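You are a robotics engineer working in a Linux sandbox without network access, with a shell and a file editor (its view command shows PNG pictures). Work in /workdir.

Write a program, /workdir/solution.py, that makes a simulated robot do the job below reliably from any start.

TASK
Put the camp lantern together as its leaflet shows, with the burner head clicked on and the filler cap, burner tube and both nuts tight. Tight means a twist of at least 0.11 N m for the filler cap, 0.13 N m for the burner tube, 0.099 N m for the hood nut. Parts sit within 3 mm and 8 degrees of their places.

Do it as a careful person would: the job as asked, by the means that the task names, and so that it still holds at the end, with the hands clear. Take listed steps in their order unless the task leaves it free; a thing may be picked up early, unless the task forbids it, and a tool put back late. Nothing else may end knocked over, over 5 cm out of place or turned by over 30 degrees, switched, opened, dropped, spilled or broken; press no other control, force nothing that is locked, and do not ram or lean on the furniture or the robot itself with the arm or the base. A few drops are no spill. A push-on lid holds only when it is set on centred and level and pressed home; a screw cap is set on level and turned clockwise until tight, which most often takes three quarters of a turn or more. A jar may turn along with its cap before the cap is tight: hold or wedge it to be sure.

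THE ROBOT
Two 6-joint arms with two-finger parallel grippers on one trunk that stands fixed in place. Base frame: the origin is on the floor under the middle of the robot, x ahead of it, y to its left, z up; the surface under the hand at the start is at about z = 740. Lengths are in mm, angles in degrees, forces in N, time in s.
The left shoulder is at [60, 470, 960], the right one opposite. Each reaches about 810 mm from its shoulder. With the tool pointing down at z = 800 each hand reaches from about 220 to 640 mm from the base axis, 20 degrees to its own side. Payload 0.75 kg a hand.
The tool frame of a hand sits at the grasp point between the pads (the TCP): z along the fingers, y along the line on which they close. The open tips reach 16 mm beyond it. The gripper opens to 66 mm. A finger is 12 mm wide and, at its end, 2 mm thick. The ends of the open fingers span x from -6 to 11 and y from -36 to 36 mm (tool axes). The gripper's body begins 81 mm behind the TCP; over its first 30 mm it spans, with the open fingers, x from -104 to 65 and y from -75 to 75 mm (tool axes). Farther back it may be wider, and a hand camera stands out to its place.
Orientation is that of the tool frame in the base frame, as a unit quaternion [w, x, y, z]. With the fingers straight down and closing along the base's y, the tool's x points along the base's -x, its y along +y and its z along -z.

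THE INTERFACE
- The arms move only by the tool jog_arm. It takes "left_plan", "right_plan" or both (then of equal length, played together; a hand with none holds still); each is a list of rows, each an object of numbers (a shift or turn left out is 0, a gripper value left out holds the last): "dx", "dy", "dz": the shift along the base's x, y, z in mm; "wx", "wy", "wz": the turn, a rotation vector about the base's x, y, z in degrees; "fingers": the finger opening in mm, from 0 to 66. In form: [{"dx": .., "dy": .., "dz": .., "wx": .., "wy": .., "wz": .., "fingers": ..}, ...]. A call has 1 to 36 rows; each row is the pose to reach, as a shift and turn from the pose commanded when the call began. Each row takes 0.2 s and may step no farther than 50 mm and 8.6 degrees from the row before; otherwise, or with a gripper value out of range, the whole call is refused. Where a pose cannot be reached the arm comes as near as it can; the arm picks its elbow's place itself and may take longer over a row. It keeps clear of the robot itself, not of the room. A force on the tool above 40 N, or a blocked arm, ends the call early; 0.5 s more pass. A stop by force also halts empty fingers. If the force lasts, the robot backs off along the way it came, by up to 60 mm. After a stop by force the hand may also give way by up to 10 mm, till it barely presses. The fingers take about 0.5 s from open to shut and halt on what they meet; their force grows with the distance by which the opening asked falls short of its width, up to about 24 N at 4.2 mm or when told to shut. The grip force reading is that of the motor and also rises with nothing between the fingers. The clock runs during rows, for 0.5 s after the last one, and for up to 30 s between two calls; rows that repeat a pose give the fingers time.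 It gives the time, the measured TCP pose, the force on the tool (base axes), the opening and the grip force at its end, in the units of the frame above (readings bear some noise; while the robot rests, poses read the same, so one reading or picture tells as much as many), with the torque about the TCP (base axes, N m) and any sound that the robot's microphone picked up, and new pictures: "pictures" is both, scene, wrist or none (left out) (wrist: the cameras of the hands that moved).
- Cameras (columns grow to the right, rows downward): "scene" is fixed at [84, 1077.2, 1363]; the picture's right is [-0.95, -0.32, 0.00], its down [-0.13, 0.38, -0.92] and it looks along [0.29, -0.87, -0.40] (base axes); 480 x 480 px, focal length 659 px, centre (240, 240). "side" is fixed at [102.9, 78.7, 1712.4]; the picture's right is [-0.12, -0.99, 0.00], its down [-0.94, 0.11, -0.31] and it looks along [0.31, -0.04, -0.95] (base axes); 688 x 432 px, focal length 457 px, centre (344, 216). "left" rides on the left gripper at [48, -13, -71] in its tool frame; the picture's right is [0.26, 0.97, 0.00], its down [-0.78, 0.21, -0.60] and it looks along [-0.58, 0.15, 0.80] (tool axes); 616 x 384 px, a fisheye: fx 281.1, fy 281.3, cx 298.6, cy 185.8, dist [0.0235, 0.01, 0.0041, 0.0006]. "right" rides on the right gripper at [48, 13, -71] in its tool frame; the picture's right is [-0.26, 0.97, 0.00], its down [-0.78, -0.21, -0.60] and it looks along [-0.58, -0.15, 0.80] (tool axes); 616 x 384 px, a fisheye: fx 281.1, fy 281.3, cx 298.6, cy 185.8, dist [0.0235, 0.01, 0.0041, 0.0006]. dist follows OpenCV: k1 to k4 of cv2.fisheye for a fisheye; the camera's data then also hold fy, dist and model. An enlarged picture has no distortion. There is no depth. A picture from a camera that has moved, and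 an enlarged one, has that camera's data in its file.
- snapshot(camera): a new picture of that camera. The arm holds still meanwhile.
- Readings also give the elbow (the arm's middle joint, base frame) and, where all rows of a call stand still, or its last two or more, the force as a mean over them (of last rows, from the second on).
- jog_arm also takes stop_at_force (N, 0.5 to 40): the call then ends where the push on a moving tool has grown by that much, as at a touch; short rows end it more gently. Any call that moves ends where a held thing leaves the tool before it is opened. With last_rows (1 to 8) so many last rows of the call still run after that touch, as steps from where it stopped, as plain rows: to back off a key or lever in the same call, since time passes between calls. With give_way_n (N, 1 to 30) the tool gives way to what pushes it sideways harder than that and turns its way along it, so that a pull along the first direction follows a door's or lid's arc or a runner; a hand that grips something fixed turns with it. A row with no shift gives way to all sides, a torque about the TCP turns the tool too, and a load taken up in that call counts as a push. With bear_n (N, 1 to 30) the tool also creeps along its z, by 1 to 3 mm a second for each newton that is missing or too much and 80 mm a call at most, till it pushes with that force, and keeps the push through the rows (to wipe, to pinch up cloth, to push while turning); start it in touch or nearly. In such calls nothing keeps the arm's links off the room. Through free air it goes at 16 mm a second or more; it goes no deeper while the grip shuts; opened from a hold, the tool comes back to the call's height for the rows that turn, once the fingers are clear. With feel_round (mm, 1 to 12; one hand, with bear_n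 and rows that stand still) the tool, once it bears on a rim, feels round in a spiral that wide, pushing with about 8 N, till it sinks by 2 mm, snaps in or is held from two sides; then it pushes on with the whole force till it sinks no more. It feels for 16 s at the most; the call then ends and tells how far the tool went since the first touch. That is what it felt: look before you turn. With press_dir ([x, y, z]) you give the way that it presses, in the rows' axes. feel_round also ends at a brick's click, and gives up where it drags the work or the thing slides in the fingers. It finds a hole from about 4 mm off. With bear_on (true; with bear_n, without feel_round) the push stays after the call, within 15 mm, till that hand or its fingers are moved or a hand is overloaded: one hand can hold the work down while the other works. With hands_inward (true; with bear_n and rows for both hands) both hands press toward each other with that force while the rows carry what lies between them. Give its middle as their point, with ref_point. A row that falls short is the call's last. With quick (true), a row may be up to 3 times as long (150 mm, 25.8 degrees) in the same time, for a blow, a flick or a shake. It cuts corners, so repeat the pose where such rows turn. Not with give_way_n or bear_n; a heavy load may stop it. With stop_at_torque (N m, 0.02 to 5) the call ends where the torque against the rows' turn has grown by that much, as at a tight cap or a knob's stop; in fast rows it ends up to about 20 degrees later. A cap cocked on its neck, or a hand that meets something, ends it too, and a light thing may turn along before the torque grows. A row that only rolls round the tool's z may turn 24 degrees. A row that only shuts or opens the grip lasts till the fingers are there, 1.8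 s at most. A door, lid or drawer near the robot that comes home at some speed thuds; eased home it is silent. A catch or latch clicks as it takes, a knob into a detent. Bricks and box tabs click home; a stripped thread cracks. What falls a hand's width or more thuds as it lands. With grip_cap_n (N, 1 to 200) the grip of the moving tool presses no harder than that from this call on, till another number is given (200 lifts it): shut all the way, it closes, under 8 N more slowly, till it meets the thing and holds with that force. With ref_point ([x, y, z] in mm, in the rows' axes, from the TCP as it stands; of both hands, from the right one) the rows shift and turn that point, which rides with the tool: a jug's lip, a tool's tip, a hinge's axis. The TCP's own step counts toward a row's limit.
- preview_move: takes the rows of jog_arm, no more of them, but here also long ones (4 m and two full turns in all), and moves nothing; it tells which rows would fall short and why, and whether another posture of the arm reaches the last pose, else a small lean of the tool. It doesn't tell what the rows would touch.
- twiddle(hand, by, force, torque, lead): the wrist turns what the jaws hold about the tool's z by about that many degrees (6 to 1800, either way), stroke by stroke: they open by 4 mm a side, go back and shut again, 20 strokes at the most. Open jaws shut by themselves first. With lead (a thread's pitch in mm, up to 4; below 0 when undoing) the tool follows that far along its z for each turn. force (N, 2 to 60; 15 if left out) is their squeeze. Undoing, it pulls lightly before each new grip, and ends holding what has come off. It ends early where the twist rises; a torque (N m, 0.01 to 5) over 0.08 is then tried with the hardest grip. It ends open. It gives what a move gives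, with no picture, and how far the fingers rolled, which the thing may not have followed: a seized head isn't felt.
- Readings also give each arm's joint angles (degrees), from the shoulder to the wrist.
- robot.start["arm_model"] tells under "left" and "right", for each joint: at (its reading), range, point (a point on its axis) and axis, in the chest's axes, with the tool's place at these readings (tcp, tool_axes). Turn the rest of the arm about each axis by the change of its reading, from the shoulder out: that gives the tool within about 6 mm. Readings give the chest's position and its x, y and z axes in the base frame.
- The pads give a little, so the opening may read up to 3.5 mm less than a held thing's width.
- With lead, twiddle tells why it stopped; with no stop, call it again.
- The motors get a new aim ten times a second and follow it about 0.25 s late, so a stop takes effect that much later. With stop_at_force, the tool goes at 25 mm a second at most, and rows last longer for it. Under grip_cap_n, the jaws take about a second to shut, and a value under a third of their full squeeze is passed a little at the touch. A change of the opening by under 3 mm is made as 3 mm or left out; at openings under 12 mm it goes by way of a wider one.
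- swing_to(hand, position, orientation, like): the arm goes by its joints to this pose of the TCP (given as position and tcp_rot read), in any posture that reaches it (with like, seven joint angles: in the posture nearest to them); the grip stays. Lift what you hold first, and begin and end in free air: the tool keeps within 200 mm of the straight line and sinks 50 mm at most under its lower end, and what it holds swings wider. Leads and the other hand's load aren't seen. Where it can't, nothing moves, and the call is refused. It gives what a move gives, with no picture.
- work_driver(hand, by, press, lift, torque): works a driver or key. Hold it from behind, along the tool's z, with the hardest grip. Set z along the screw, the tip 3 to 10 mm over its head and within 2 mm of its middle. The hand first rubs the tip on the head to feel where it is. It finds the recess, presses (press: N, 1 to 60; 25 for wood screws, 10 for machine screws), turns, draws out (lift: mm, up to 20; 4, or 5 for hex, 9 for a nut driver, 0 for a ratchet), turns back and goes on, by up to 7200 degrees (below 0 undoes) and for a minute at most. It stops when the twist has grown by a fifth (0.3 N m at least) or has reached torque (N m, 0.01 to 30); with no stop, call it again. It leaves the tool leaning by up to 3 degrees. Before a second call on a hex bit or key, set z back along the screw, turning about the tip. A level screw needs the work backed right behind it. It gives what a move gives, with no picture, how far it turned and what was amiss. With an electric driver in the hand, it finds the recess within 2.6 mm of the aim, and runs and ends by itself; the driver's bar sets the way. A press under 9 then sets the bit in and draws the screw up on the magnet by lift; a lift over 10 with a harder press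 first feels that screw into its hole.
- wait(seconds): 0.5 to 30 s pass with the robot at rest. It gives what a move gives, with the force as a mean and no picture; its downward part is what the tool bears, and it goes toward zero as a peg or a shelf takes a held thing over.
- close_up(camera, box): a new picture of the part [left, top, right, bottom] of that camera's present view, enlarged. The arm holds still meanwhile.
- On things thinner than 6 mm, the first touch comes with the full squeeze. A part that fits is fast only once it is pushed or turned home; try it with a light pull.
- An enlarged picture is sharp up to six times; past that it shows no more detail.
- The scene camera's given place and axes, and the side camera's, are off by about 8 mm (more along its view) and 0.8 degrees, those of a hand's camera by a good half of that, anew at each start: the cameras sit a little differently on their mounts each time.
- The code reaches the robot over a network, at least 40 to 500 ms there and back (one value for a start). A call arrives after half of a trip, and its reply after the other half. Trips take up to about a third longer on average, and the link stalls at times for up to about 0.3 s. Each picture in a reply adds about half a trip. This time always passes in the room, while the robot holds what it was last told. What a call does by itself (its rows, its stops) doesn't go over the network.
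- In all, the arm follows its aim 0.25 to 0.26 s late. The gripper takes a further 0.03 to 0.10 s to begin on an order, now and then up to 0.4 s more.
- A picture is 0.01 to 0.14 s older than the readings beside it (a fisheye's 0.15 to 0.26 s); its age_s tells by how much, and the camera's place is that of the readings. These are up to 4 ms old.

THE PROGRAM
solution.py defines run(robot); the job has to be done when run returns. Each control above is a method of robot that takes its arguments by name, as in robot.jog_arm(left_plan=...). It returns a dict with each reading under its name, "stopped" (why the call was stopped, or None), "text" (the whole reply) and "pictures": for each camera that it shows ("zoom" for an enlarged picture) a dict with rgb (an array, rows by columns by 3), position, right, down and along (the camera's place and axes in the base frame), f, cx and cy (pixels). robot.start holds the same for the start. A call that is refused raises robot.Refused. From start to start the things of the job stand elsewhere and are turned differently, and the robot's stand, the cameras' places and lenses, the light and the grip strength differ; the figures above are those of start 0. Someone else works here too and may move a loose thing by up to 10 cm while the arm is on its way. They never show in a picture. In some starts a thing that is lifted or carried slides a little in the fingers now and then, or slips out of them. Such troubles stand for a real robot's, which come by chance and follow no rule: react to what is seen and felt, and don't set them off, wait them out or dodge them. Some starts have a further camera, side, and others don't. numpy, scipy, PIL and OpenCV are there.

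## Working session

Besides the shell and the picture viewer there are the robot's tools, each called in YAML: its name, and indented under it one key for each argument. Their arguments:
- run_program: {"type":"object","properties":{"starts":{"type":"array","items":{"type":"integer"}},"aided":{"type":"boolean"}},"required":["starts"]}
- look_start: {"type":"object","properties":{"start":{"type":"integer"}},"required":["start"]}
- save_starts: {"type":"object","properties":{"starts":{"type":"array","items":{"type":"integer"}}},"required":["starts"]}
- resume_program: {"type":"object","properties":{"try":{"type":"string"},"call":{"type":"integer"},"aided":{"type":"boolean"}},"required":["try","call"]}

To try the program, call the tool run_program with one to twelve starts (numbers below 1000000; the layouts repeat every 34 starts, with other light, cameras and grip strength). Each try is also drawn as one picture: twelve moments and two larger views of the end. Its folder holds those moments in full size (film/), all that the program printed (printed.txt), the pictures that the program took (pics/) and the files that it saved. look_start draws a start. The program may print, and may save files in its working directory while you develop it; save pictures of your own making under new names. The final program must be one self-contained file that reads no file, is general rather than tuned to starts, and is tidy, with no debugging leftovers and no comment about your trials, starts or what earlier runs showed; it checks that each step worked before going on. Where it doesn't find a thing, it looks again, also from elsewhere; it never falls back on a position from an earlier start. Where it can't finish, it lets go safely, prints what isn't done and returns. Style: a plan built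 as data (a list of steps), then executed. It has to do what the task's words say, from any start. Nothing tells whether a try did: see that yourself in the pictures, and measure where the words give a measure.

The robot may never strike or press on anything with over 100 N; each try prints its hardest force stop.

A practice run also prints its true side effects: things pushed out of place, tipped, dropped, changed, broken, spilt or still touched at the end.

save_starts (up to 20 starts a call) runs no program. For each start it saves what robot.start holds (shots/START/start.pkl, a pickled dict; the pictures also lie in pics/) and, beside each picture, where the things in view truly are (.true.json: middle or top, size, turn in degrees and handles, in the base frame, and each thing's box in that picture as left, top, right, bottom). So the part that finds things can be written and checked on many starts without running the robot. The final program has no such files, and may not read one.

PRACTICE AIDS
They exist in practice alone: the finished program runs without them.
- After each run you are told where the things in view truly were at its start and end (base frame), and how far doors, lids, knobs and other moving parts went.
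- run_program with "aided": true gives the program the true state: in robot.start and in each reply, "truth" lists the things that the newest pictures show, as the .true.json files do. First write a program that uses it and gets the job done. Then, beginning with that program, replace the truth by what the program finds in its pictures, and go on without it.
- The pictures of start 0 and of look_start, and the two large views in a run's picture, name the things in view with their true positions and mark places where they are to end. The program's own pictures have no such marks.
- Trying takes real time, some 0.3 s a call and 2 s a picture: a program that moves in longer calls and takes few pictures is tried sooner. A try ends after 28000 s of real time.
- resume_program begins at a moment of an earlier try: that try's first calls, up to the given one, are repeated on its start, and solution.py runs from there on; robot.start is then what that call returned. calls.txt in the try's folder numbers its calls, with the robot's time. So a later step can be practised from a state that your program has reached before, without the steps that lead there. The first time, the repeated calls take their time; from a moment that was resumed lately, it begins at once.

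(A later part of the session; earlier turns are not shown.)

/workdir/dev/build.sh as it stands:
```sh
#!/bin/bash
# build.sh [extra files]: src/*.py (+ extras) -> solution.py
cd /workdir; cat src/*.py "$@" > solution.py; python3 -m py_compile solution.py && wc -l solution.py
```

```bash
cd /workdir; cat src/h_job.py; cat dev/debug.py
```

```text
# ----------------------------------------------------- looking and carrying

# Poses of the left hand from which the table is searched; the right one mirrors them.
LOOKOUTS = [((370, 190, 980), -5, 22), ((350, 170, 1000), 0, -12), ((390, 40, 960), -25, 22),
            ((450, 250, 960), -10, 15), ((300, 260, 960), -35, 0), ((470, 100, 960), -10, 25)]
REST = ((270, 380, 1010), -10, 0)


def mirrored(hand, point, heading, lean):
    side = 1 if hand.side == "left" else -1
    return pointing(np.multiply(point, (1, side, 1)), side * heading, lean)


def yaws_of(name, swing):
    """The turns through which a thing is sought; the hood's small holes need fine ones."""
    if name not in SWINGS:
        return ()
    swing = min(swing, SWINGS[name])
    return np.arange(-90, 90, 3) if name == "hood" else np.arange(-swing, swing + 1, 10)


def middle_of(name):
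    z = skin_of(name)[:, 2]
    return np.array([0, 0, (z.min() + z.max()) / 2])


class Bench:
    """The two hands at the table: what they see, and how they fetch things."""

    def __init__(self, robot):
        self.robot, self.scene = robot, Scene()
        self.left, self.right = self.hands = [Hand(robot, side) for side in ("left", "right")]

    def group(self, name):
        """A thing and the parts that ride on it."""
        scene = self.scene
        riders = {"tank": scene.built, "block": scene.pegged}.get(name, ())
        return [name, *riders]

    def close_view(self, hand, name, points, margin):
        view = hand.zoom(np.vstack([points + s * margin * a for s in (-1, 1) for a in np.eye(3)[:2]]))
        return view.by_blueness() if name == "globe" else view

    def look(self, hand, name, search=12.0, guess=None, swing=0, unsure=None):
        """Measures a standing thing in an enlarged picture; tells whether it is there."""
        scene, names = self.scene, self.group(name)
        at = scene.at(name) if guess is None else guess
        solids = [Placed(shape_of(n), scene.on(name, n), lines=n == name or n not in ("globe", unsure))
                  for n in names]
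        others = [scene.placed(n) for n in scene.names(*names)] + hand.load()
        view = self.close_view(hand, name, apply(at, Placed(solids).skin()[::3]), search + 3)
        found = hand.measure(view, solids, at, search, others, middle_of(name), yaws_of(name, swing))
        self.note(name, view, solids, others, found)
        faint = name == "globe" or name in scene.pegged or len(names) > 4 and name == "tank"
        enough = 0.4 if faint else 0.5 if guess is None else 0.6
        if found.share < enough or found.count < 40:
            return False
        scene.put(name, hand.learn(found))
        return True

    def note(self, *a):
        pass

    def search(self, hand, view, names):
        """Looks for these things in a wide picture; gives those that it did not find."""
        scene, missing = self.scene, []
        for name in names:
            taken = [(scene.at(n)[:3, 3], 65 if n == "block" else LOOKS[kind_of(n)][1])
                     for n in scene.names(*self.group(name))]
            for guess in candidates(view, name, taken):
                points = apply(guess, skin_of(name)[::5])
                if view.shows(points) > 0.75 and self.look(hand, name, 25, guess, swing=180):
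                    break
            else:
                missing.append(name)
        return missing

    def find(self, names, hands=None):
        """Searches the table from one place after the other."""
        for lookout in LOOKOUTS:
            for hand in hands or self.hands:
                if names:
                    self.travel(hand, mirrored(hand, *lookout))
                    if not hand.measured:
                        hand.find_fingers()
                    names = self.search(hand, hand.snapshot(), names)
        if names:
            raise Trouble("cannot find the " + ", ".join(names))

    def travel(self, hand, target):
        """Takes a hand to a pose, with the other one out of its way."""
        for other in self.hands:
            if other is not hand:
                self.rest(other)
        hand.resting = False
        self.fly(hand, target)

    def rest(self, hand):
        if not hand.resting:
            self.fly(hand, mirrored(hand, *REST))
            hand.resting = True

    def fly(self, hand, target):
        """Takes a hand up, over what is in its way, and down to a pose."""
        here, scene = hand.tool, self.scene
        points = scene.points() if scene.names() else np.zeros((0, 3))
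        load = Hull(apply(hand.held, skin_of(hand.holds)), True) if hand.holds else None

        def clear(q):
            return scene.clearance(hand.side, hand.links.pose(q + hand.offsets), hand.gap, points, load)

        def column(tool, top):
            return [hand.raised(tool, z)
                    for z in np.linspace(tool[2, 3], top, int(max(top - tool[2, 3], 0) / 22) + 2)]

        ways = []
        for top in min(here[2, 3], target[2, 3]) + np.arange(0, 260, 20):
            up, down = column(here, top), column(target, top)[::-1]
            count = int(max(norm(change(hand.links.pose(up[-1]), hand.links.pose(down[0]))[:3]) / 25,
                            abs(up[-1] - down[0]).max() / 6.5)) + 2
            over = list(np.linspace(up[-1], down[0], count))
            least = min(map(clear, over))
            ways.append((min(least, 22) - top / 1000, up + over[1:-1] + down))
            if least > 22 or least > min(map(clear, (hand.q, down[-1]))) - 1.5 and count < 4:
                break
        hand.follow(max(ways, key=lambda way: way[0])[1])

    def survey(self):
        self.find(["tank", "block", "hood", "frame", "collar", "mantle", "globe"])
        self.scene.back = self.scene.points()[:, 0].max() + 15

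    def see_again(self, hand, name, search):
        """Measures a thing that is about to be taken."""
        scene = self.scene
        if name in scene.built:
            return self.see_again(hand, "tank", search)
        if name in scene.pegged and self.look(hand, "block", search):
            search = 5
        before = scene.at(name)
        if not (self.look(hand, name, search, swing=10) or self.look(hand, name, 30, swing=60)):
            raise Lost(name)
        if name not in SWINGS:
            scene.put(name, upright(scene.at(name)[:3, 3], yaw_of(before)))

    def reach_for(self, hand, name, grip):
        """Brings the open fingers round a thing, by sight."""
        scene = self.scene
        hand.grip(opening(name))
        hover = grip @ pose((0, 0, -38))
        above = pose((0, 0, max(TABLE + 135 - apply(scene.at(name) @ hover, TIPS)[2], 0)))
        self.travel(hand, hand.links.pose(hand.raised(above @ scene.at(name) @ hover, 0)
                                          + hand.offsets))
        self.see_again(hand, name, 20)
        self.travel(hand, scene.at(name) @ hover)
        for _ in range(3):
            self.see_again(hand, name, 8)
            shift, turn = hand.error(scene.at(name) @ hover)
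            if norm(shift) < 7 and norm(turn) < 3:
                break
            hand.line(scene.at(name) @ hover)
        target = scene.at(name) @ grip
        hand.line(target @ pose((0, 0, -18)), 8)
        hand.alight(target, TIPS, 0.9)

    def close_on(self, hand, name):
        part = PARTS[name]
        hand.grip(0, grip_cap_n=part.squeeze)
        if abs(hand.gap - part.width) > 4:
            raise Trouble(f"the fingers closed to {hand.gap:.0f} mm on the {name}")

    def take(self, hand, name, grip):
        scene, part = self.scene, PARTS[name]
        self.reach_for(hand, name, grip)
        self.close_on(hand, name)
        held = inv(hand.tool) @ scene.at(name)
        held[1, 3] -= apply(held, (0, 0, part.tips))[1]
        hand.holds, hand.held, hand.origin = name, held, scene.at(name)
        scene.remove(name)
        self.lift(hand, 46 if name == "plunger" else 24, 6)
        self.see_load(hand)

    def lift(self, hand, height, pace):
        tool = hand.tool
        hand.follow([hand.raised(tool, tool[2, 3] + z)
                     for z in np.linspace(0, height, int(height / pace) + 2)[1:]])

    def see_load(self, hand):
        """Measures how the part lies in the fingers."""
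        name, part = hand.holds, PARTS[hand.holds]
        view = self.close_view(hand, name, apply(hand.tool @ hand.held, skin_of(name)), 8)
        axes, fits = np.kron(np.eye(2), view.tool[:3, :3]), []
        for doubt, search in ((spread(1.2, 0.4, 1.2, 1.5, 2, 3 if part.keyed else 1), 4),
                              (spread(4, 0.5, 4, 2, 10, 4 if part.keyed else 1), 10)):
            fits.append(fit(view, shape_of(name), view.tool @ hand.held, axes @ doubt @ axes.T,
                            search, (), (0, 0, part.tips)))
        found = fits[1] if fits[1].share > fits[0].share + 0.03 else fits[0]
        self.note("held " + name, view, shape_of(name), [], found)
        if found.share < 0.4:
            raise Trouble(f"cannot see the {name} in the fingers")
        hand.held = inv(view.tool) @ found.at

    def height(self, hand):
        """Of the held part's foot over the table."""
        return (hand.tool @ hand.held)[2, 3] - TABLE

    def lower(self, hand, place, height):
        """One step of the held part's foot toward a point; gives the height that it is at."""
        hand.steer(hand.held[:3, 3], np.array([*place, TABLE + height]))
        return self.height(hand)

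    def sink(self, hand, place, until):
        """Lowers the held part's foot to a height; tells whether nothing stood in the way."""
        goal = height = self.height(hand)
        while height > until and height - goal < 4.8:
            goal = min(goal, height + 1) - 1.3
            height = self.lower(hand, place, goal)
        return height <= until

    def put_down(self, hand, at):
        """Stands the held part on the table."""
        name = hand.holds
        self.travel(hand, pose((0, 0, 30)) @ at @ inv(hand.held))
        self.see_load(hand)
        hand.line(pose((0, 0, 8)) @ at @ inv(hand.held), 5)
        self.sink(hand, at[:2, 3], at[2, 3] - TABLE - 10)
        self.scene.put(name, flat(hand.tool @ hand.held, at[2, 3]))
        self.let_go(hand, name)
        self.see_again(hand, name, 8)

    def move(self, name, hand, grip, at):
        self.take(hand, name, grip)
        self.put_down(hand, at)

    def put_aside(self, name, way):
        """Takes a part out of the tank's way."""
        scene = self.scene
        for hand in sorted(self.hands, key=lambda h: norm(h.links.shoulder - scene.at(name)[:3, 3])):
            for grip, at in ways_to_move(scene, hand, name, free_spots(scene, [hand], name, way)):
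                return self.move(name, hand, grip, at)
        raise Trouble(f"no room to put the {name} aside")

    def bring_near(self, name):
        """Moves a part to where a hand can take it in a grip that also sets it on."""
        scene = self.scene
        trial = copy.deepcopy(scene)
        trial.remove(name)
        for hand in sorted(self.hands, key=lambda h: norm(h.links.shoulder - scene.at(name)[:3, 3])):
            for grip, at in ways_to_move(scene, hand, name, free_spots(scene, {hand, self.left}, name)):
                trial.put(name, at)
                if best_grip(trial, self.hands, name):
                    return self.move(name, hand, grip, at)
        raise Trouble(f"no hand can bring the {name} near")

    def slide_tank(self):
        """Slides the tank by its post to where the hands can work on it from above."""
        scene = self.scene
        way, yaw, blocking = tank_way(scene, *self.hands)
        for name in blocking:
            self.put_aside(name, way)
        for _ in range(10):
            at = scene.at("tank")
            way = way[norm(way - at[:2, 3]).argmin():]
            if norm(way[-1] - at[:2, 3]) < 9 and abs(wrap(yaw - yaw_of(at))) < 10:
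                return
            self.slide(way, yaw)
        raise Trouble("the tank does not slide to its place")

    def slide(self, way, yaw):
        """One pull, as far along the way as one grip allows."""
        scene, best = self.scene, (-1, None)
        at, points = scene.at("tank"), scene.points("tank")
        length = np.r_[0, np.cumsum(norm(np.diff(way, axis=0)))]
        stops = np.linspace(0, length[-1], int(length[-1] / 20) + 3)
        for hand in self.hands:
            for value, heading, lean in ways_to_take(scene, hand, "tank"):
                grip = grip_pose("tank", heading, lean)
                tools = [upright([*(np.interp(s, length, c) for c in way.T), TABLE],
                                 yaw_of(at) + t * wrap(yaw - yaw_of(at))) @ grip
                         for s, t in zip(stops, np.linspace(0, 1, len(stops)))]
                fits = np.cumprod([merit(scene, hand, [tool], 16, points) > 17 for tool in tools])
                value += 30 * fits.mean()
                if fits.sum() > 1 and value > best[0]:
                    best = value, (hand, grip, tools[1:min(fits.sum(), 9)])
        if best[1] is None:
            raise Trouble("no hand can slide the tank")
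        hand, grip, tools = best[1]
        self.reach_for(hand, "tank", grip)
        self.close_on(hand, "tank")
        hand.follow([hand.angles(tool) for tool in tools], loaded=True)
        scene.put("tank", flat(hand.tool @ inv(grip)))
        self.let_go(hand, "tank")
        if not self.look(hand, "tank", 15, swing=20):
            self.find(["tank"], [hand])

    def let_go(self, hand, name, by=16):
        hand.grip(opening(name, by))
        hand.holds = None
        self.lift(hand, 40, 8)


# ---- dev only
import pickle as _pk, time as _tm, traceback as _tb
np.set_printoptions(suppress=True,linewidth=220,precision=2)
_LOG=open('out.txt','w'); _N=[0,0,0.0]; _FITS=[]
def log(*a): print(f'[{_N[0]} {_N[2]:.0f}s]',*a,file=_LOG,flush=True)
class Rec:
    def __init__(s,r): s.r=r; s.start=r.start; s.Refused=r.Refused
    def __getattr__(s,n):
        def f(**k):
            _N[0]+=1
            try: out=getattr(s.r,n)(**k)
            except s.Refused as e: log('REFUSED',n,e); raise
            _N[2]=out.get('time',_N[2])
            if out.get('stopped'): log('stopped',n,out['stopped'])
            if 'heard' in (out.get('text') or ''): log('SOUND',[l for l in out['text'].split('\n') if 'heard' in l],[k for k in out if not k.startswith(('left','right','chest'))])
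            open('replies.txt','a').write(f"--- {_N[0]} {n} { {a:(b if not a.endswith('plan') else len(b)) for a,b in k.items()} }\n{out.get('text')}\n")
            return out
        return f
def keep(tag,view,**k):
    """saves a picture with its camera for offline work"""
    d=dict(tag=tag,call=_N[0],png=cv2.imencode('.png',view.rgb)[1],f=view.f,centre=view.centre,dist=view.dist,at=view.at,tool=getattr(view,'tool',None),**k)
    _pk.dump(d,open('views.pkl','ab'))
def _note(self,tag,view,solids,others,found):
    t=Placed(solids,found.at); x,_,_=view.visible_edges(t,others,7.0); im=view.rgb.copy()
    for u in view.project(x): cv2.circle(im,(int(u[0]*8),int(u[1]*8)),7,(255,0,255),-1,cv2.LINE_AA,3)
    cv2.imwrite(f"v{_N[0]:04d}_{tag.replace(' ','_')}.jpg",im[::-1,::-1,::-1])
    st=getattr(found,'step',None)
    log('look',tag,'share %.2f n %d'%(found.share,found.count),'at',found.at[:3,3],'%.1f'%yaw_of(found.at),'step',st if st is not None else '')
    keep(tag,view,found=found.at,share=found.share,gap=[h.gap for h in self.hands if norm(h.tool[:3,3]-view.tool[:3,3])<9][0],built=dict(self.scene.built),pegged=dict(self.scene.pegged),hands=[(h.q,h.offsets,h.holds,h.held) for h in self.hands])
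Bench.note=_note
def _wrap(cls,name,after=None):
    old=getattr(cls,name)
    def f(self,*a,**k):
        r=old(self,*a,**k); after(self,r,*a,**k); return r
    setattr(cls,name,f)
_wrap(Hand,'find_fingers',lambda s,r:log('fingers',s.side,s.measured,s.mount[:3,3]))
_wrap(Hand,'learn',lambda s,r,f:log('   offsets',s.side,s.offsets,'at',r[:3,3]))
_wrap(Arm,'alight',lambda s,r,T,*a,**k:log('alight',*np.round(s.error(T,TIPS),1)))
_wrap(Hand,'grip',lambda s,r,g,**k:log('grip',g,'->',s.gap,s.reply[s.side+'_grip_force']))
_wrap(Bench,'see_load',lambda s,r,h:log('held',h.holds,apply(h.held,(0,0,PARTS[h.holds].tips)),h.held[:3,2]*57.3))
def save(job,tag):
    st=dict(scene=job.scene.__dict__,hands=[{k:v for k,v in h.__dict__.items() if k not in('robot','links','reply')}|{'links':h.links.__dict__} for h in job.hands],N=list(_N))
    _pk.dump(st,open(f'ck_{tag}.pkl','wb')); log('CHECKPOINT',tag)
def restore(cls,robot,blob):
    import base64,zlib
    st=_pk.loads(zlib.decompress(base64.b64decode(blob)));job=cls.__new__(cls);job.robot=robot;job.scene=Scene();job.scene.__dict__=st['scene'];job.hands=[]
    for d in st['hands']:
        h=Hand.__new__(Hand);h.__dict__.update(d);h.links=Links.__new__(Links);h.links.__dict__=d['links'];h.robot=robot;h.reply={};job.hands.append(h)
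    job.tries=0;job.left,job.right=job.hands;_N[:]=st['N'];return job
def state(job,h,tag=''):
    at=inv(job.scene.at('tank'))@h.tool@(h.held if h.held is not None else np.eye(4))
    log(tag,'foot',at[:3,3],'tilt',at[:2,2]*57.3,'yaw %.1f'%yaw_of(at),'F',h.force,'T',h.torque,'gap',h.gap,'lag',h.aim-h.q)
def shot(job,h,tag,r=45):
    v=h.zoom(apply(h.tool,np.array(box((-r,r),(-r,r),(16,)))*.7)); cv2.imwrite(f"v{_N[0]:04d}_{tag}.jpg",v.rgb[::-1,::-1,::-1])
def rel(job,h,tag=''):
    """pose of the load on the tank, by sight alone"""
    sc=job.scene; name=h.holds; names=job.group('tank')
    pts=np.vstack([apply(sc.at('tank'),skin_of('tank')),apply(h.tool@h.held,skin_of(name))])
    v=h.zoom(pts)
    sol=[Placed(shape_of(n),sc.on('tank',n)) for n in names]
    t=fit(v,sol,sc.at('tank'),spread(4,4,3,1,1,3),6,h.load(),(0,0,60))
    axes=np.kron(np.eye(2),v.tool[:3,:3])
    p=fit(v,shape_of(name),v.tool@h.held,axes@spread(1.2,.4,2,1.5,2,1)@axes.T,4,(),(0,0,PARTS[name].tips))
    r=inv(t.at)@p.at
    log(tag,'SIGHT foot',r[:3,3],'tilt',r[:2,2]*57.3,'shares %.2f %.2f'%(t.share,p.share),'tank moved',change(sc.at('tank'),t.at,(0,0,60)),'slip',change(h.held,inv(v.tool)@p.at)[:3])
    im=v.rgb.copy()
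    for th,o in((Placed(sol,t.at),h.load()),(Placed(shape_of(name),p.at),[])):
        for u in v.project(v.visible_edges(th,o,7.0)[0]): cv2.circle(im,(int(u[0]*8),int(u[1]*8)),7,(255,0,255),-1,cv2.LINE_AA,3)
    cv2.imwrite(f"v{_N[0]:04d}_rel.jpg",im[::-1,::-1,::-1])
    return r
def truth(job,h,*names):
    r=job.robot.snapshot(camera=h.side)
    log('TRUTH',[(t['name'][-6:],t['centre'],t.get('yaw')) for t in r.get('truth',[]) if any(n in t['name'] for n in names)])
def extra(r): log('  ',[l for l in r['text'].split('\n') if not l.startswith(('left_','right_','chest','time'))],r['stopped'])
def _lower(s,r,h,place,z):
    p=h.tool@h.held; log('   to %.1f -> %.1f'%(z,r),np.round(p[:2,3]-place,1),'tilt',np.round(p[:2,2]*57.3,1),'Fz',h.force[2])
_wrap(Bench,'lower',_lower)
_wrap(Assembly,'see_seat',lambda s,r,h,n:log('SEAT',n,r.at[:3,3]-s.scene.seat(n)[:3,3],'tilt',r.at[:2,2]*57.3,'yaw %.1f'%yaw_of(r.at),'share %.2f'%r.share))
SHORT={'cap':'er cap','nut 1':'nut','nut 2':'nut','tank':'n tank'}
def _trace(s,h,name,turned):
    log('turned %.0f twist %.2f lag %.2f Fz %.1f'%(turned,h.twist(),h.aim[5]-h.q[5],h.force[2]),'tips',apply(inv(s.scene.at('tank'))@h.tool,(0,0,16.2))-s.scene.built[name][:3,3])
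Assembly.trace=_trace
_fa=Arm.find_aim
def _find_aim(s,*a):
    t,b=s.tracked,s.aim.copy(); _fa(s,*a)
    if not t and len(a[2])==6: log('   untracked aim off',s.aim-b,'sag',s.sag)
Arm.find_aim=_find_aim
_carry=carry_out
def carry_out(job,title,actions,*thing):
    log('=========',title); save(job,('t' if 'tighten' in title else '')+(thing or (title.split()[0],))[0].replace(' ',''))
    return _carry(job,title,actions,*thing)
_rec=Assembly.recover
def _recover(s,t):
    log('TROUBLE',repr(t),'|',' < '.join(f.name for f in _tb.extract_tb(t.__traceback__)[::-1] if f.name!='f'))
    for h in s.hands:
        if not h.resting:
            log('   ',h.side,h.holds,'gap',h.gap,'at',h.tool[:3,3]); cv2.imwrite(f"v{_N[0]:04d}_trouble.jpg",h.snapshot().rgb[::-1,::-1,::-1])
    _rec(s,t)
Assembly.recover=_recover
_wrap(Bench,'move',lambda s,r,n,h,g,at:log('MOVED',n,h.side,at[:2,3]))
_take=Bench.take
def _take2(s,h,n,g): log('take',n,h.side,'lean %.0f'%(180-tilt_of(g)),'at',s.scene.at(n)[:2,3]); _take(s,h,n,g)
Bench.take=_take2
_run=run
def run(robot):
    robot=Rec(robot)
    try:
        if 'BLOB' not in globals(): return _run(robot)
        job=restore(Assembly,robot,BLOB)
        for step in PLAN[FIRST:LAST]:
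            if not carry_out(job,*step): break
        job.withdraw()
    except Exception: log(_tb.format_exc()); print(_tb.format_exc()[-200:])
    finally: log('END')
```

```bash
cd /workdir; cat src/c_shapes.py src/d_arm.py src/e_hand.py
```

```text
# -------------------------------------------------------------- the things

TABLE = 740.0
ROD = 37.0      # from the lantern's axis to a rod
PORT = 41.1     # from the tank's axis to the pump bush and to the filler neck


def hole(radius, z, at):
    return Lathe([(radius + 0.5, z + 0.01, 0), (radius, z + 0.01), (radius, z - 0.01, 0)], at)


def rim(corners):
    return Lines([(corners[i], corners[i - 1]) for i in range(len(corners))])


SHAPES = {
    "tank": [
        Lathe([(0, 0), (58.8, 0), (58.8, 2, 0), (56.5, 4.9), (56.5, 41.5, 0), (55.6, 45.2, 0),
               (54.4, 48.6, 0), (52.4, 51, 0), (50.6, 52), (23.45, 52), (23.45, 54.9),
               (21.5, 57), (0, 57)]),
        Lathe([(8.35, 52), (8.35, 56.9), (5.45, 56.9), (5.45, 40)], (0, PORT)),
        Lathe([(8, 52), (8, 60.9), (7, 62), (0, 62)], (0, -PORT)),
        Hull(box((-5.95, 5.95), (-7.95, 7.95), (57, 84.9)) + box((-4.6, 4.6), (-6.5, 6.5), (87.3,))),
        Lathe([(3.95, 87.3), (3.95, 96.3), (2.95, 98), (0, 98)]),
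        Placed([Lathe([(0, 65.5), (10.9, 65.5), (10.9, 71), (0, 71)]),
                Lathe([(2.4, 56.4, 0), (2.4, 65.5)])], pose((0, 0, 35.9), (0, -90, 0)))],
    "block": [Hull(box((-65, 65), (-85, 85), (0, 27)))],
    "plunger": [Lathe([(0, 0), (4.2, 0), (5, 0.8), (5, 5.6), (2.47, 5.6), (2.47, 36.4), (8.2, 36.4),
                       (8.8, 37.1), (8.8, 48.9), (7.85, 50), (0, 50)])],
    "cap": [Lathe([(0, 0), (11.85, 0), (11.85, 9.45), (11.85, 12.9), (10.9, 14), (0, 14)])],
    "collar": [Lathe([(23.95, 0), (27, 0), (27, 27.3), (26.65, 27.8), (23.95, 27.8),
                      (23.95, 0)])],
    "frame": [
        Lathe([(0, 0), (43, 0), (43, 3), (32.35, 3), (32.35, 9), (29.6, 9), (29.6, 3), (13, 3),
               (13, 8), (0, 8)]),
        rim([(6.35, 8.35, 8), (-6.35, 8.35, 8), (-6.35, -8.35, 8), (6.35, -8.35, 8)]),
        *(Lathe([(2.3, 3), (2.3, 73.15), (2.3, 84.1), (1.4, 85.1), (0, 85.1)], (0, y))
          for y in (ROD, -ROD))],
    "tube": [Lathe([(0, 0), (8.85, 0), (8.85, 12.5), (6.45, 12.5), (6.45, 22), (4, 22), (4, 27),
                    (3, 28), (0, 28)])],
    "head": [Lathe([(0, 0), (12.9, 0), (12.9, 2.8), (12, 3.9, 0), (8, 3.9), (8, 12, 0),
                    (6.45, 14.2), (0, 14.2)])],
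    "mantle": [Lathe([(0, 0), (11.5, 0), (11.5, 11.6), (11.5, 11.9, 0), (12, 17.6, 0),
                      (10.5, 22.6, 0), (6.2, 26, 0), (2.9, 27, 0), (0, 27)])],
    "globe": [Placed([Lathe([(26.3, 0), (29.1, 0), (29.1, 68), (26.3, 68), (26.3, 0)])],
                     clear=True)],
    "hood": [Lathe([(0, 0), (48, 0), (48, 3), (21, 3), (21, 12.4, 0), (20.2, 13.3, 0),
                    (10, 15.3, 0), (0, 16)]),
             *(hole(3.25, 3, (0, y)) for y in (ROD, -ROD))],
    "nut": [Lathe([(0, 0), (5.5, 0), (5.5, 10.3), (7.95, 10.3), (7.95, 20.5), (7.5, 21), (2.75, 21),
                   (2.75, 10, 0)])],
}

# Where the small parts stand on the block.
ON_BLOCK = {"plunger": (-38, 58, 5), "cap": (-38, 0, 27), "tube": (-38, -58, 27),
            "nut 1": (38, 58, 27), "nut 2": (38, 0, 27), "head": (38, -58, 27)}


def kind_of(name):
    return name.split()[0]


def shape_of(name):
    return SHAPES[kind_of(name)]


@dataclass
class Thread:
    """How a part is screwed down."""
    travel: float           # from where it is set on to its seat
    turn: float             # degrees that this takes
    stroke: float           # degrees that the fingers have room for, to either side
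    tight: float            # N m


@dataclass
class Part:
    """How a part is held and where it goes."""
    width: float            # between the fingers
    tips: float             # height of the finger tips over its foot
    seat: tuple             # of its foot on the tank
    gates: tuple            # heights of its foot where it meets a narrow place
    depth: float = 3.0      # by which it sinks past such a place when it is in
    lean: float = 55        # of the hand, at the most
    squeeze: float = 200    # of the grip, in N
    framed: bool = False    # whether the frame, not the tank, sets its place
    keyed: bool = False     # whether it goes on only in line with the rods
    blinds: bool = False    # whether it hides the tank from the camera while it is held
    across: tuple = None    # turns of the hand against the part that may be used
    thread: Thread = None
    clicks: bool = False


NUT = Thread(4.3, 2150, 55, 0.099)
PARTS = {
    "tank": Part(16, 62, (0, 0, 0), (), across=(-20, -10, 0, 10, 20)),
    "cap": Part(23.7, 6.5, (0, -PORT, 53), (62,), lean=0, thread=Thread(4, 1070, 45, 0.11)),
    "plunger": Part(17.6, 39, (0, PORT, 21), (57,)),
    "collar": Part(54, 15, (0, 0, 52), (57,)),
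    "frame": Part(26, 3.8, (0, 0, 80), (98, 86), keyed=True, across=(70, 80, 90, 100, 110)),
    "tube": Part(17.7, 6.5, (0, 0, 88), (98,), lean=0, thread=Thread(5, 1470, 22, 0.13)),
    "head": Part(16, 5, (0, 0, 110), (116,), depth=1.3, lean=20, clicks=True),
    "mantle": Part(23, 7, (0, 0, 114), (124.2,), squeeze=14),
    "globe": Part(58.2, 50, (0, 0, 83), (165, 89), squeeze=16, framed=True),
    "hood": Part(42, 5, (0, 0, 151), (165,), framed=True, keyed=True, blinds=True,
                 across=tuple(range(30, 151, 10))),
    "nut 1": Part(15.9, 15.5, (0, ROD, 154), (165,), lean=0, framed=True, thread=NUT),
    "nut 2": Part(15.9, 15.5, (0, -ROD, 154), (165,), lean=0, framed=True, thread=NUT),
}


# ---------------------------------------------------------------- the arms

class Trouble(Exception):
    """A step that did not work."""


class Lost(Trouble):
    """A thing is not where it was."""


def spin(axis, degrees):
    """Rotation matrices about y or z, for any number of angles."""
    c, s = np.cos(np.radians(degrees)), np.sin(np.radians(degrees))
    o, i = 0 * c, 0 * c + 1
    rows = [c, o, s, o, i, o, -s, o, c] if axis == "y" else [c, -s, o, s, c, o, o, o, i]
    return np.stack(rows, -1).reshape(*np.shape(c), 3, 3)


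def pointing(tcp, heading, lean=0.0, roll=0.0):
    """A tool pose: the fingers lean from straight down toward the heading; without
    roll they close across the heading and the camera is on the near side."""
    T = np.eye(4)
    T[:3, :3] = spin("z", heading) @ spin("y", 180.0 - lean) @ spin("z", roll)
    T[:3, 3] = tcp
    return T


class Links:
    """The kinematics of an arm.  Its angles are the waist's, the upper arm's from
    upright, the elbow's bend, the forearm's roll, the wrist's bend and the hand's roll."""

    def __init__(self, start, side):
        model = start["arm_model"][side]
        shoulder, elbow, wrist = np.array(model["point"])[[1, 3, 5]]
        self.shoulder = start["chest position"] + shoulder @ np.array(start["chest axes"])
        self.upper, self.fore = norm(elbow - shoulder), norm(wrist - elbow)
        self.hand = norm(model["tcp"] - wrist)

    def chain(self, q):
        """The tool's pose, and each joint's axis and a point on it."""
        waist = spin("z", q[0])
        upper = waist @ spin("y", q[1])
        fore = upper @ spin("y", q[2]) @ spin("z", q[3])
        elbow = self.shoulder + self.upper * upper[:, 2]
        wrist = elbow + self.fore * fore[:, 2]
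        T = np.eye(4)
        T[:3, :3] = fore @ spin("y", q[4]) @ spin("z", q[5])
        T[:3, 3] = wrist + self.hand * T[:3, 2]
        axes = np.array([waist[:, 2], waist[:, 1], waist[:, 1], fore[:, 2], fore[:, 1], T[:3, 2]])
        return T, axes, np.array([self.shoulder, self.shoulder, elbow, wrist, wrist, wrist])

    def pose(self, q):
        return self.chain(q)[0]

    def rates(self, q, point):
        """How a point that rides with the tool shifts and turns for a degree of each joint."""
        _, axes, points = self.chain(q)
        return np.c_[np.radians(np.cross(axes, point - points)), axes].T

    def angles(self, T):
        """The angles for a pose; the elbow is straight where it is out of reach."""
        w = T[:3, 3] - self.hand * T[:3, 2] - self.shoulder
        cos = (w @ w - self.upper ** 2 - self.fore ** 2) / (2 * self.upper * self.fore)
        bend = np.arccos(np.clip(cos, -1, 1))
        lift = (np.arctan2(norm(w[:2]), w[2])
                - np.arctan2(self.fore * np.sin(bend), self.upper + self.fore * np.cos(bend)))
        q = np.degrees([np.arctan2(w[1], w[0]), lift, bend])
        R = (spin("z", q[0]) @ spin("y", q[1] + q[2])).T @ T[:3, :3]
        return np.r_[q, np.degrees([np.arctan2(R[1, 2], R[0, 2]), np.arccos(R[2, 2].clip(-1, 1)),
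                                    np.arctan2(R[2, 1], -R[2, 0])])]

    @staticmethod
    def room(q):
        """By how many degrees the angles keep clear of the limits and of straight joints."""
        return min(80.3 - q[1], q[2] - 12, 160 - q[2], 100 - abs(q[3]), q[4] - 10, 122 - q[4],
                   170 - abs(q[5]))


class Arm:
    """An arm with soft joints.  Each joint trails its aim by up to its PLAY, so a move
    aims past its goal by that much, and the readings are used to correct what is left."""

    PLAY = np.array([0.10, 1.22, 0.28, 0.14, 0.14, 0.08])
    STIFFNESS = 1.2     # N for each mm by which the shoulder aims into what it presses on

    def __init__(self, robot, side):
        self.robot, self.side = robot, side
        self.links = Links(robot.start, side)
        self.offsets, self.snapped = np.zeros(6), False
        self.read(robot.start)
        self.aim, self.sag, self.tracked = self.q.copy(), np.array([0, -0.3, -0.5, 0, 0, 0]), True

    def read(self, reply):
        w, *xyz = reply[self.side + "_tcp_rot"]
        turn = Rotation.from_quat([*xyz, w]).as_rotvec(degrees=True)
        self.q = self.links.angles(pose(reply[self.side + "_position"], turn))
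        self.gap = reply[self.side + "_finger_gap"]
        self.force = np.array(reply[self.side + "_contact_force"])
        self.torque = np.array(reply[self.side + "_torque"])
        self.reply = reply
        self.snapped |= any(sound in reply["text"] for sound in ("snap", "click"))

    @property
    def tool(self):
        """Where the tool is thought to be."""
        return self.links.pose(self.q + self.offsets)

    def angles(self, T):
        """The readings at which the tool has this pose."""
        return self.links.angles(T) - self.offsets

    def raised(self, tool, height):
        """The angles that hold the tool this high, nearer to the shoulder if need be."""
        tool = pose((0, 0, max(height - tool[2, 3], 0))) @ tool
        inward = unit((self.links.shoulder - tool[:3, 3]) * (1, 1, 0))
        return next((q for q in (self.angles(pose(d * inward) @ tool) for d in range(0, 150, 3))
                     if q[2] > 15), self.angles(tool))

    def send(self, aims, gap=None, **options):
        """Takes the motors' aims through these angles, and then the fingers to a gap."""
        steps = [self.aim]
        for aim in aims:
            step = inv(self.links.pose(steps[-1])) @ self.links.pose(aim)
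            count = int(max(norm(step[:3, 3]) / 42, norm(turn_of(step)) / 7.8)) + 1
            steps += list(np.linspace(steps[-1], aim, count + 1)[1:])
        for first in range(1, len(steps), 35):
            base, rows = self.links.pose(self.aim + self.sag), []
            for aim in steps[first:first + 35]:
                T = self.links.pose(aim + self.sag)
                change = np.r_[T[:3, 3] - base[:3, 3], turn_of(T @ inv(base))]
                rows.append(dict(zip(("dx", "dy", "dz", "wx", "wy", "wz"), change.tolist())))
            if gap is not None and first + 35 >= len(steps):
                rows.append({**rows[-1], "fingers": float(gap)})
            self.read(self.robot.jog_arm(**{self.side + "_plan": rows}, **options))
            self.aim = aim
            if self.reply["stopped"]:
                self.aim, self.tracked = self.q.copy(), False
                raise Trouble(self.reply["stopped"])

    def follow(self, path, loaded=False):
        """Leads the joints along a path of readings, with their play taken up."""
        before, lag, aims = self.q, self.aim - self.q, []
        for last, q in zip([self.q, *path], path):
            lag = np.where(abs(q - last) > 0.01, np.sign(q - last) * self.PLAY, lag)
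            aims += [q + lag] if aims else [last + lag, q + lag]
        self.send(aims + aims[-1:])
        if not loaded:
            self.find_aim(before, lag, range(6))

    def find_aim(self, before, lag, joints):
        """Joints that have just moved freely show where their aims truly lie."""
        moved = ((self.q - before) * np.sign(lag) > 0.15) | (abs(self.q - before) > 2)
        lag = np.where(moved, lag, (self.aim - self.q).clip(-self.PLAY, self.PLAY))
        off = np.where(np.isin(range(6), joints), self.q + lag - self.aim, 0)
        self.aim, self.sag = self.aim + off, self.sag - self.tracked * off
        self.tracked |= moved[1:5].all()

    def line(self, target, pace=25.0, loaded=False):
        """Moves the tool straight to a pose, by pace mm a row at the most."""
        here = self.tool
        shift, turn = target[:3, 3] - here[:3, 3], turn_of(inv(here) @ target)
        count = int(max(norm(shift) / pace, norm(turn) / 7)) + 1
        path = [self.angles(pose(t * shift) @ here @ pose(turn=t * turn))
                for t in np.arange(1, count + 1) / count]
        if min(self.links.room(q) for q in path) < -4:
            raise Trouble("out of reach")
        self.follow(path, loaded)

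    def slack(self):
        """The aim at which the arm stays where it is and presses on nothing."""
        return self.q + (self.aim - self.q).clip(-0.8 * self.PLAY, 0.8 * self.PLAY)

    def roll(self, angle, force=None):
        """Turns the tool about its own axis, pressing it down with about this force."""
        aim = self.aim.copy()
        if force is not None:
            rate = abs(self.links.rates(self.q, self.tool[:3, 3])[2, 1])
            aim[1] = self.q[1] + self.PLAY[1] + force / self.STIFFNESS / rate
        self.send([aim, aim + np.eye(6)[5] * angle])

    def twist(self):
        """The torque with which the tool is turned clockwise."""
        return -self.torque @ self.tool[:3, 2]

    def error(self, target, point=(0, 0, 0)):
        """The shift of a point of the tool, and the turn, that are missing to a pose."""
        return apply(target, point) - apply(self.tool, point), turn_of(target @ inv(self.tool))

    def steer(self, point, goal, slack=0.3):
        """One step that lowers a point of the tool to a goal by waist, shoulder and wrist.
        If something stops it above the goal, the shoulder presses it there lightly."""
        before, here, lag = self.q, apply(self.tool, point), self.aim - self.q
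        J = self.links.rates(self.q + self.offsets, here)[:3]
        wrist = max((3, 4), key=lambda k: abs(np.linalg.det(J[:2, [0, k]])))
        sink = np.linalg.solve(J[:, [0, 1, wrist]], goal - here)[1]
        likely = np.clip(sink, 0, 2 / abs(J[2, 1])) * (lag[1] < self.PLAY[1] + 0.22)
        step = np.zeros(6)
        step[[0, wrist]] = np.linalg.solve(J[:2, [0, wrist]], (goal - here - likely * J[:, 1])[:2])
        step *= abs(step) * norm(J.T) > slack
        lag = np.where(step != 0, np.sign(step) * self.PLAY, lag)
        step[1], lag[1] = sink, self.PLAY[1]
        self.send([self.q + lag + step] * 2)
        self.find_aim(before, lag, [0, wrist])

    def alight(self, target, point, across=0.7):
        """Brings a point of the tool from above to where it lies at a pose."""
        shift, turn = self.error(target, point)
        if not -7 < shift[2] < 2.5 or norm(turn) > 1.6 or norm(shift[:2]) > 5:
            if shift[2] > -7:
                self.line(pose((0, 0, 9)) @ target, 5)
            self.line(pose((0, 0, 3)) @ target, 4)
        for _ in range(6):
            shift, _ = self.error(target, point)
            if norm(shift[:2]) < across and shift[2] > -1.3:
                break
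            self.steer(point, apply(target, point) + (0, 0, 0.5))


# --------------------------------------------------------------- the hands

TIPS = (0, 0, 14)


def both_fingers(points, gap):
    return [(np.array(points, float) + (0, gap / 2, 0)) * (1, side, 1) for side in (1, -1)]


def finger_lines(gap):
    front, back, notch = (8.1, -0.12, 16.2), (-1.9, -0.12, 16.2), (1.85, 1.67, -1.5)
    ends = [(front, back), (back, (-15.8, 3.76, -22.2)), (front, (13.6, 2.75, -12.2)),
            ((8.1, 1.7, 16.2), (13.6, 14.4, -12.2)), (notch, (4.9, 3.25, -17.2)),
            (notch, (-5.65, 3.76, -22.2))]
    return [Lines(e) for e in both_fingers(ends, gap)]


def finger_bodies(gap):
    corners = (box((8.6, -2.4), (-0.5, 2.3), (16.7,)) + box((21, -26), (6, 24), (-40,))
               + box((29, -29), (6, 26), (-52,)) + box((29, -29), (6, 26), (-62,)))
    return [Hull(c, plain=True) for c in both_fingers(corners, gap)]


class Hand(Arm):
    """An arm with its fingers and its camera.  The offsets of its joints are learnt
    from things that are known to stand upright at a known height."""

    def __init__(self, robot, side):
        super().__init__(robot, side)
        self.lens = robot.start["pictures"][side]
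        self.camera = inv(self.links.pose(self.q)) @ camera_pose(self.lens)
        self.sign = 1 if side == "left" else -1
        self.mount, self.measured = np.eye(4), False
        self.holds, self.held, self.origin, self.resting = None, None, None, False
        back = np.linalg.inv(self.links.rates(self.q, self.tool[:3, 3]))
        self.vague = back @ spread(4, 4, 4, 2, 2, 2) @ back.T + 0.1 * np.eye(6)
        self.doubt, self.learnt_at = self.vague, self.q

    def load(self):
        return [Placed(shape_of(self.holds), self.tool @ self.held)] if self.holds else []

    def picture(self, data):
        at = self.links.pose(self.q) @ self.camera
        at[:3, :3] = camera_pose(data)[:3, :3]
        picture = Picture(data, self.tool @ self.mount @ inv(self.links.pose(self.q)) @ at,
                          [Placed(finger_bodies(self.gap), self.tool)])
        picture.tool = self.tool
        return picture

    def snapshot(self):
        self.read(self.robot.wait(seconds=0.5))
        return self.picture(self.robot.snapshot(camera=self.side)["pictures"][self.side])

    def zoom(self, points):
        """An enlarged picture round these points."""
        self.read(self.robot.wait(seconds=0.5))
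        view = Picture(self.lens, self.tool @ self.mount @ self.camera)
        pixels = view.project(points).clip(0, view.size)
        least = max(90, view.size[0] * view.scale(np.mean(points, 0)) / 8)
        size = min(max(np.ptp(pixels, axis=0).max(), least), view.size[1] - 2)
        corner = ((pixels.min(0) + pixels.max(0) - size) / 2).clip(0, view.size - size - 1)
        frame = [int(v) for v in (*corner, *(corner.astype(int) + size))]
        return self.picture(self.robot.close_up(camera=self.side, box=frame)["pictures"]["zoom"])

    def grip(self, gap, **options):
        self.send([self.slack()] * 2, gap, **options)

    def find_fingers(self):
        """Measures where the fingers truly lie in the camera's view, half shut and open."""
        found = []
        for gap in (30, 66):
            self.grip(gap)
            lines = finger_lines(self.gap)
            ends = np.vstack([line.ends for line in lines]).reshape(-1, 3)
            view = self.zoom(apply(self.tool, np.vstack([ends + 8, ends - 8])))
            view.screens, tool = [], view.tool
            best = fit(view, lines, tool, spread(4, 4, 4, 0.1, 0.1, 0.1), 12)
            found.append(change(np.eye(4), inv(best.at) @ tool))
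            if best.share < 0.5:
                return
        if norm(found[0] - found[1]) < 3:
            self.mount, self.measured = changed(self.mount, np.mean(found, 0)), True

    def measure(self, view, solids, guess, search, others, pivot, yaws):
        """Fits a thing that stands upright; a round one is given no yaws."""
        travel = min(norm((self.q - self.learnt_at)[:5]) / 150, 0.4)
        self.doubt, self.learnt_at = self.doubt + self.vague * (travel ** 2 + 0.001), self.q
        J = self.links.rates(self.q + self.offsets, apply(guess, pivot))
        doubt = J @ self.doubt @ J.T + spread(60, 60, 0.2, 0.1, 0.1, 300 if len(yaws) else 0.1)
        found = fit(view, solids, guess, doubt, search, others, pivot, yaws)
        found.gain = -self.doubt @ J.T @ np.linalg.inv(doubt)
        found.step, found.gained = change(guess, found.at, pivot), doubt - found.doubt
        found.pivot, found.height = pivot, guess[2, 3]
        return found

    def learn(self, found):
        """Takes a measurement into the joints' offsets; gives the thing's pose."""
        before = self.tool
        self.offsets = self.offsets + found.gain @ found.step
        self.doubt = self.doubt - found.gain @ found.gained @ found.gain.T
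        at = self.tool @ inv(before) @ found.at
        at = upright(apply(at, found.pivot), yaw_of(at)) @ pose(np.negative(found.pivot))
        at[2, 3] = found.height
        return at
```

```bash
cd /workdir; dev/build.sh dev/debug.py; cd dev; (python3 p2.py 2 1 3 12 15 33 > /tmp/p2.txt 2>&1 &)
```

```text
1918 solution.py
```

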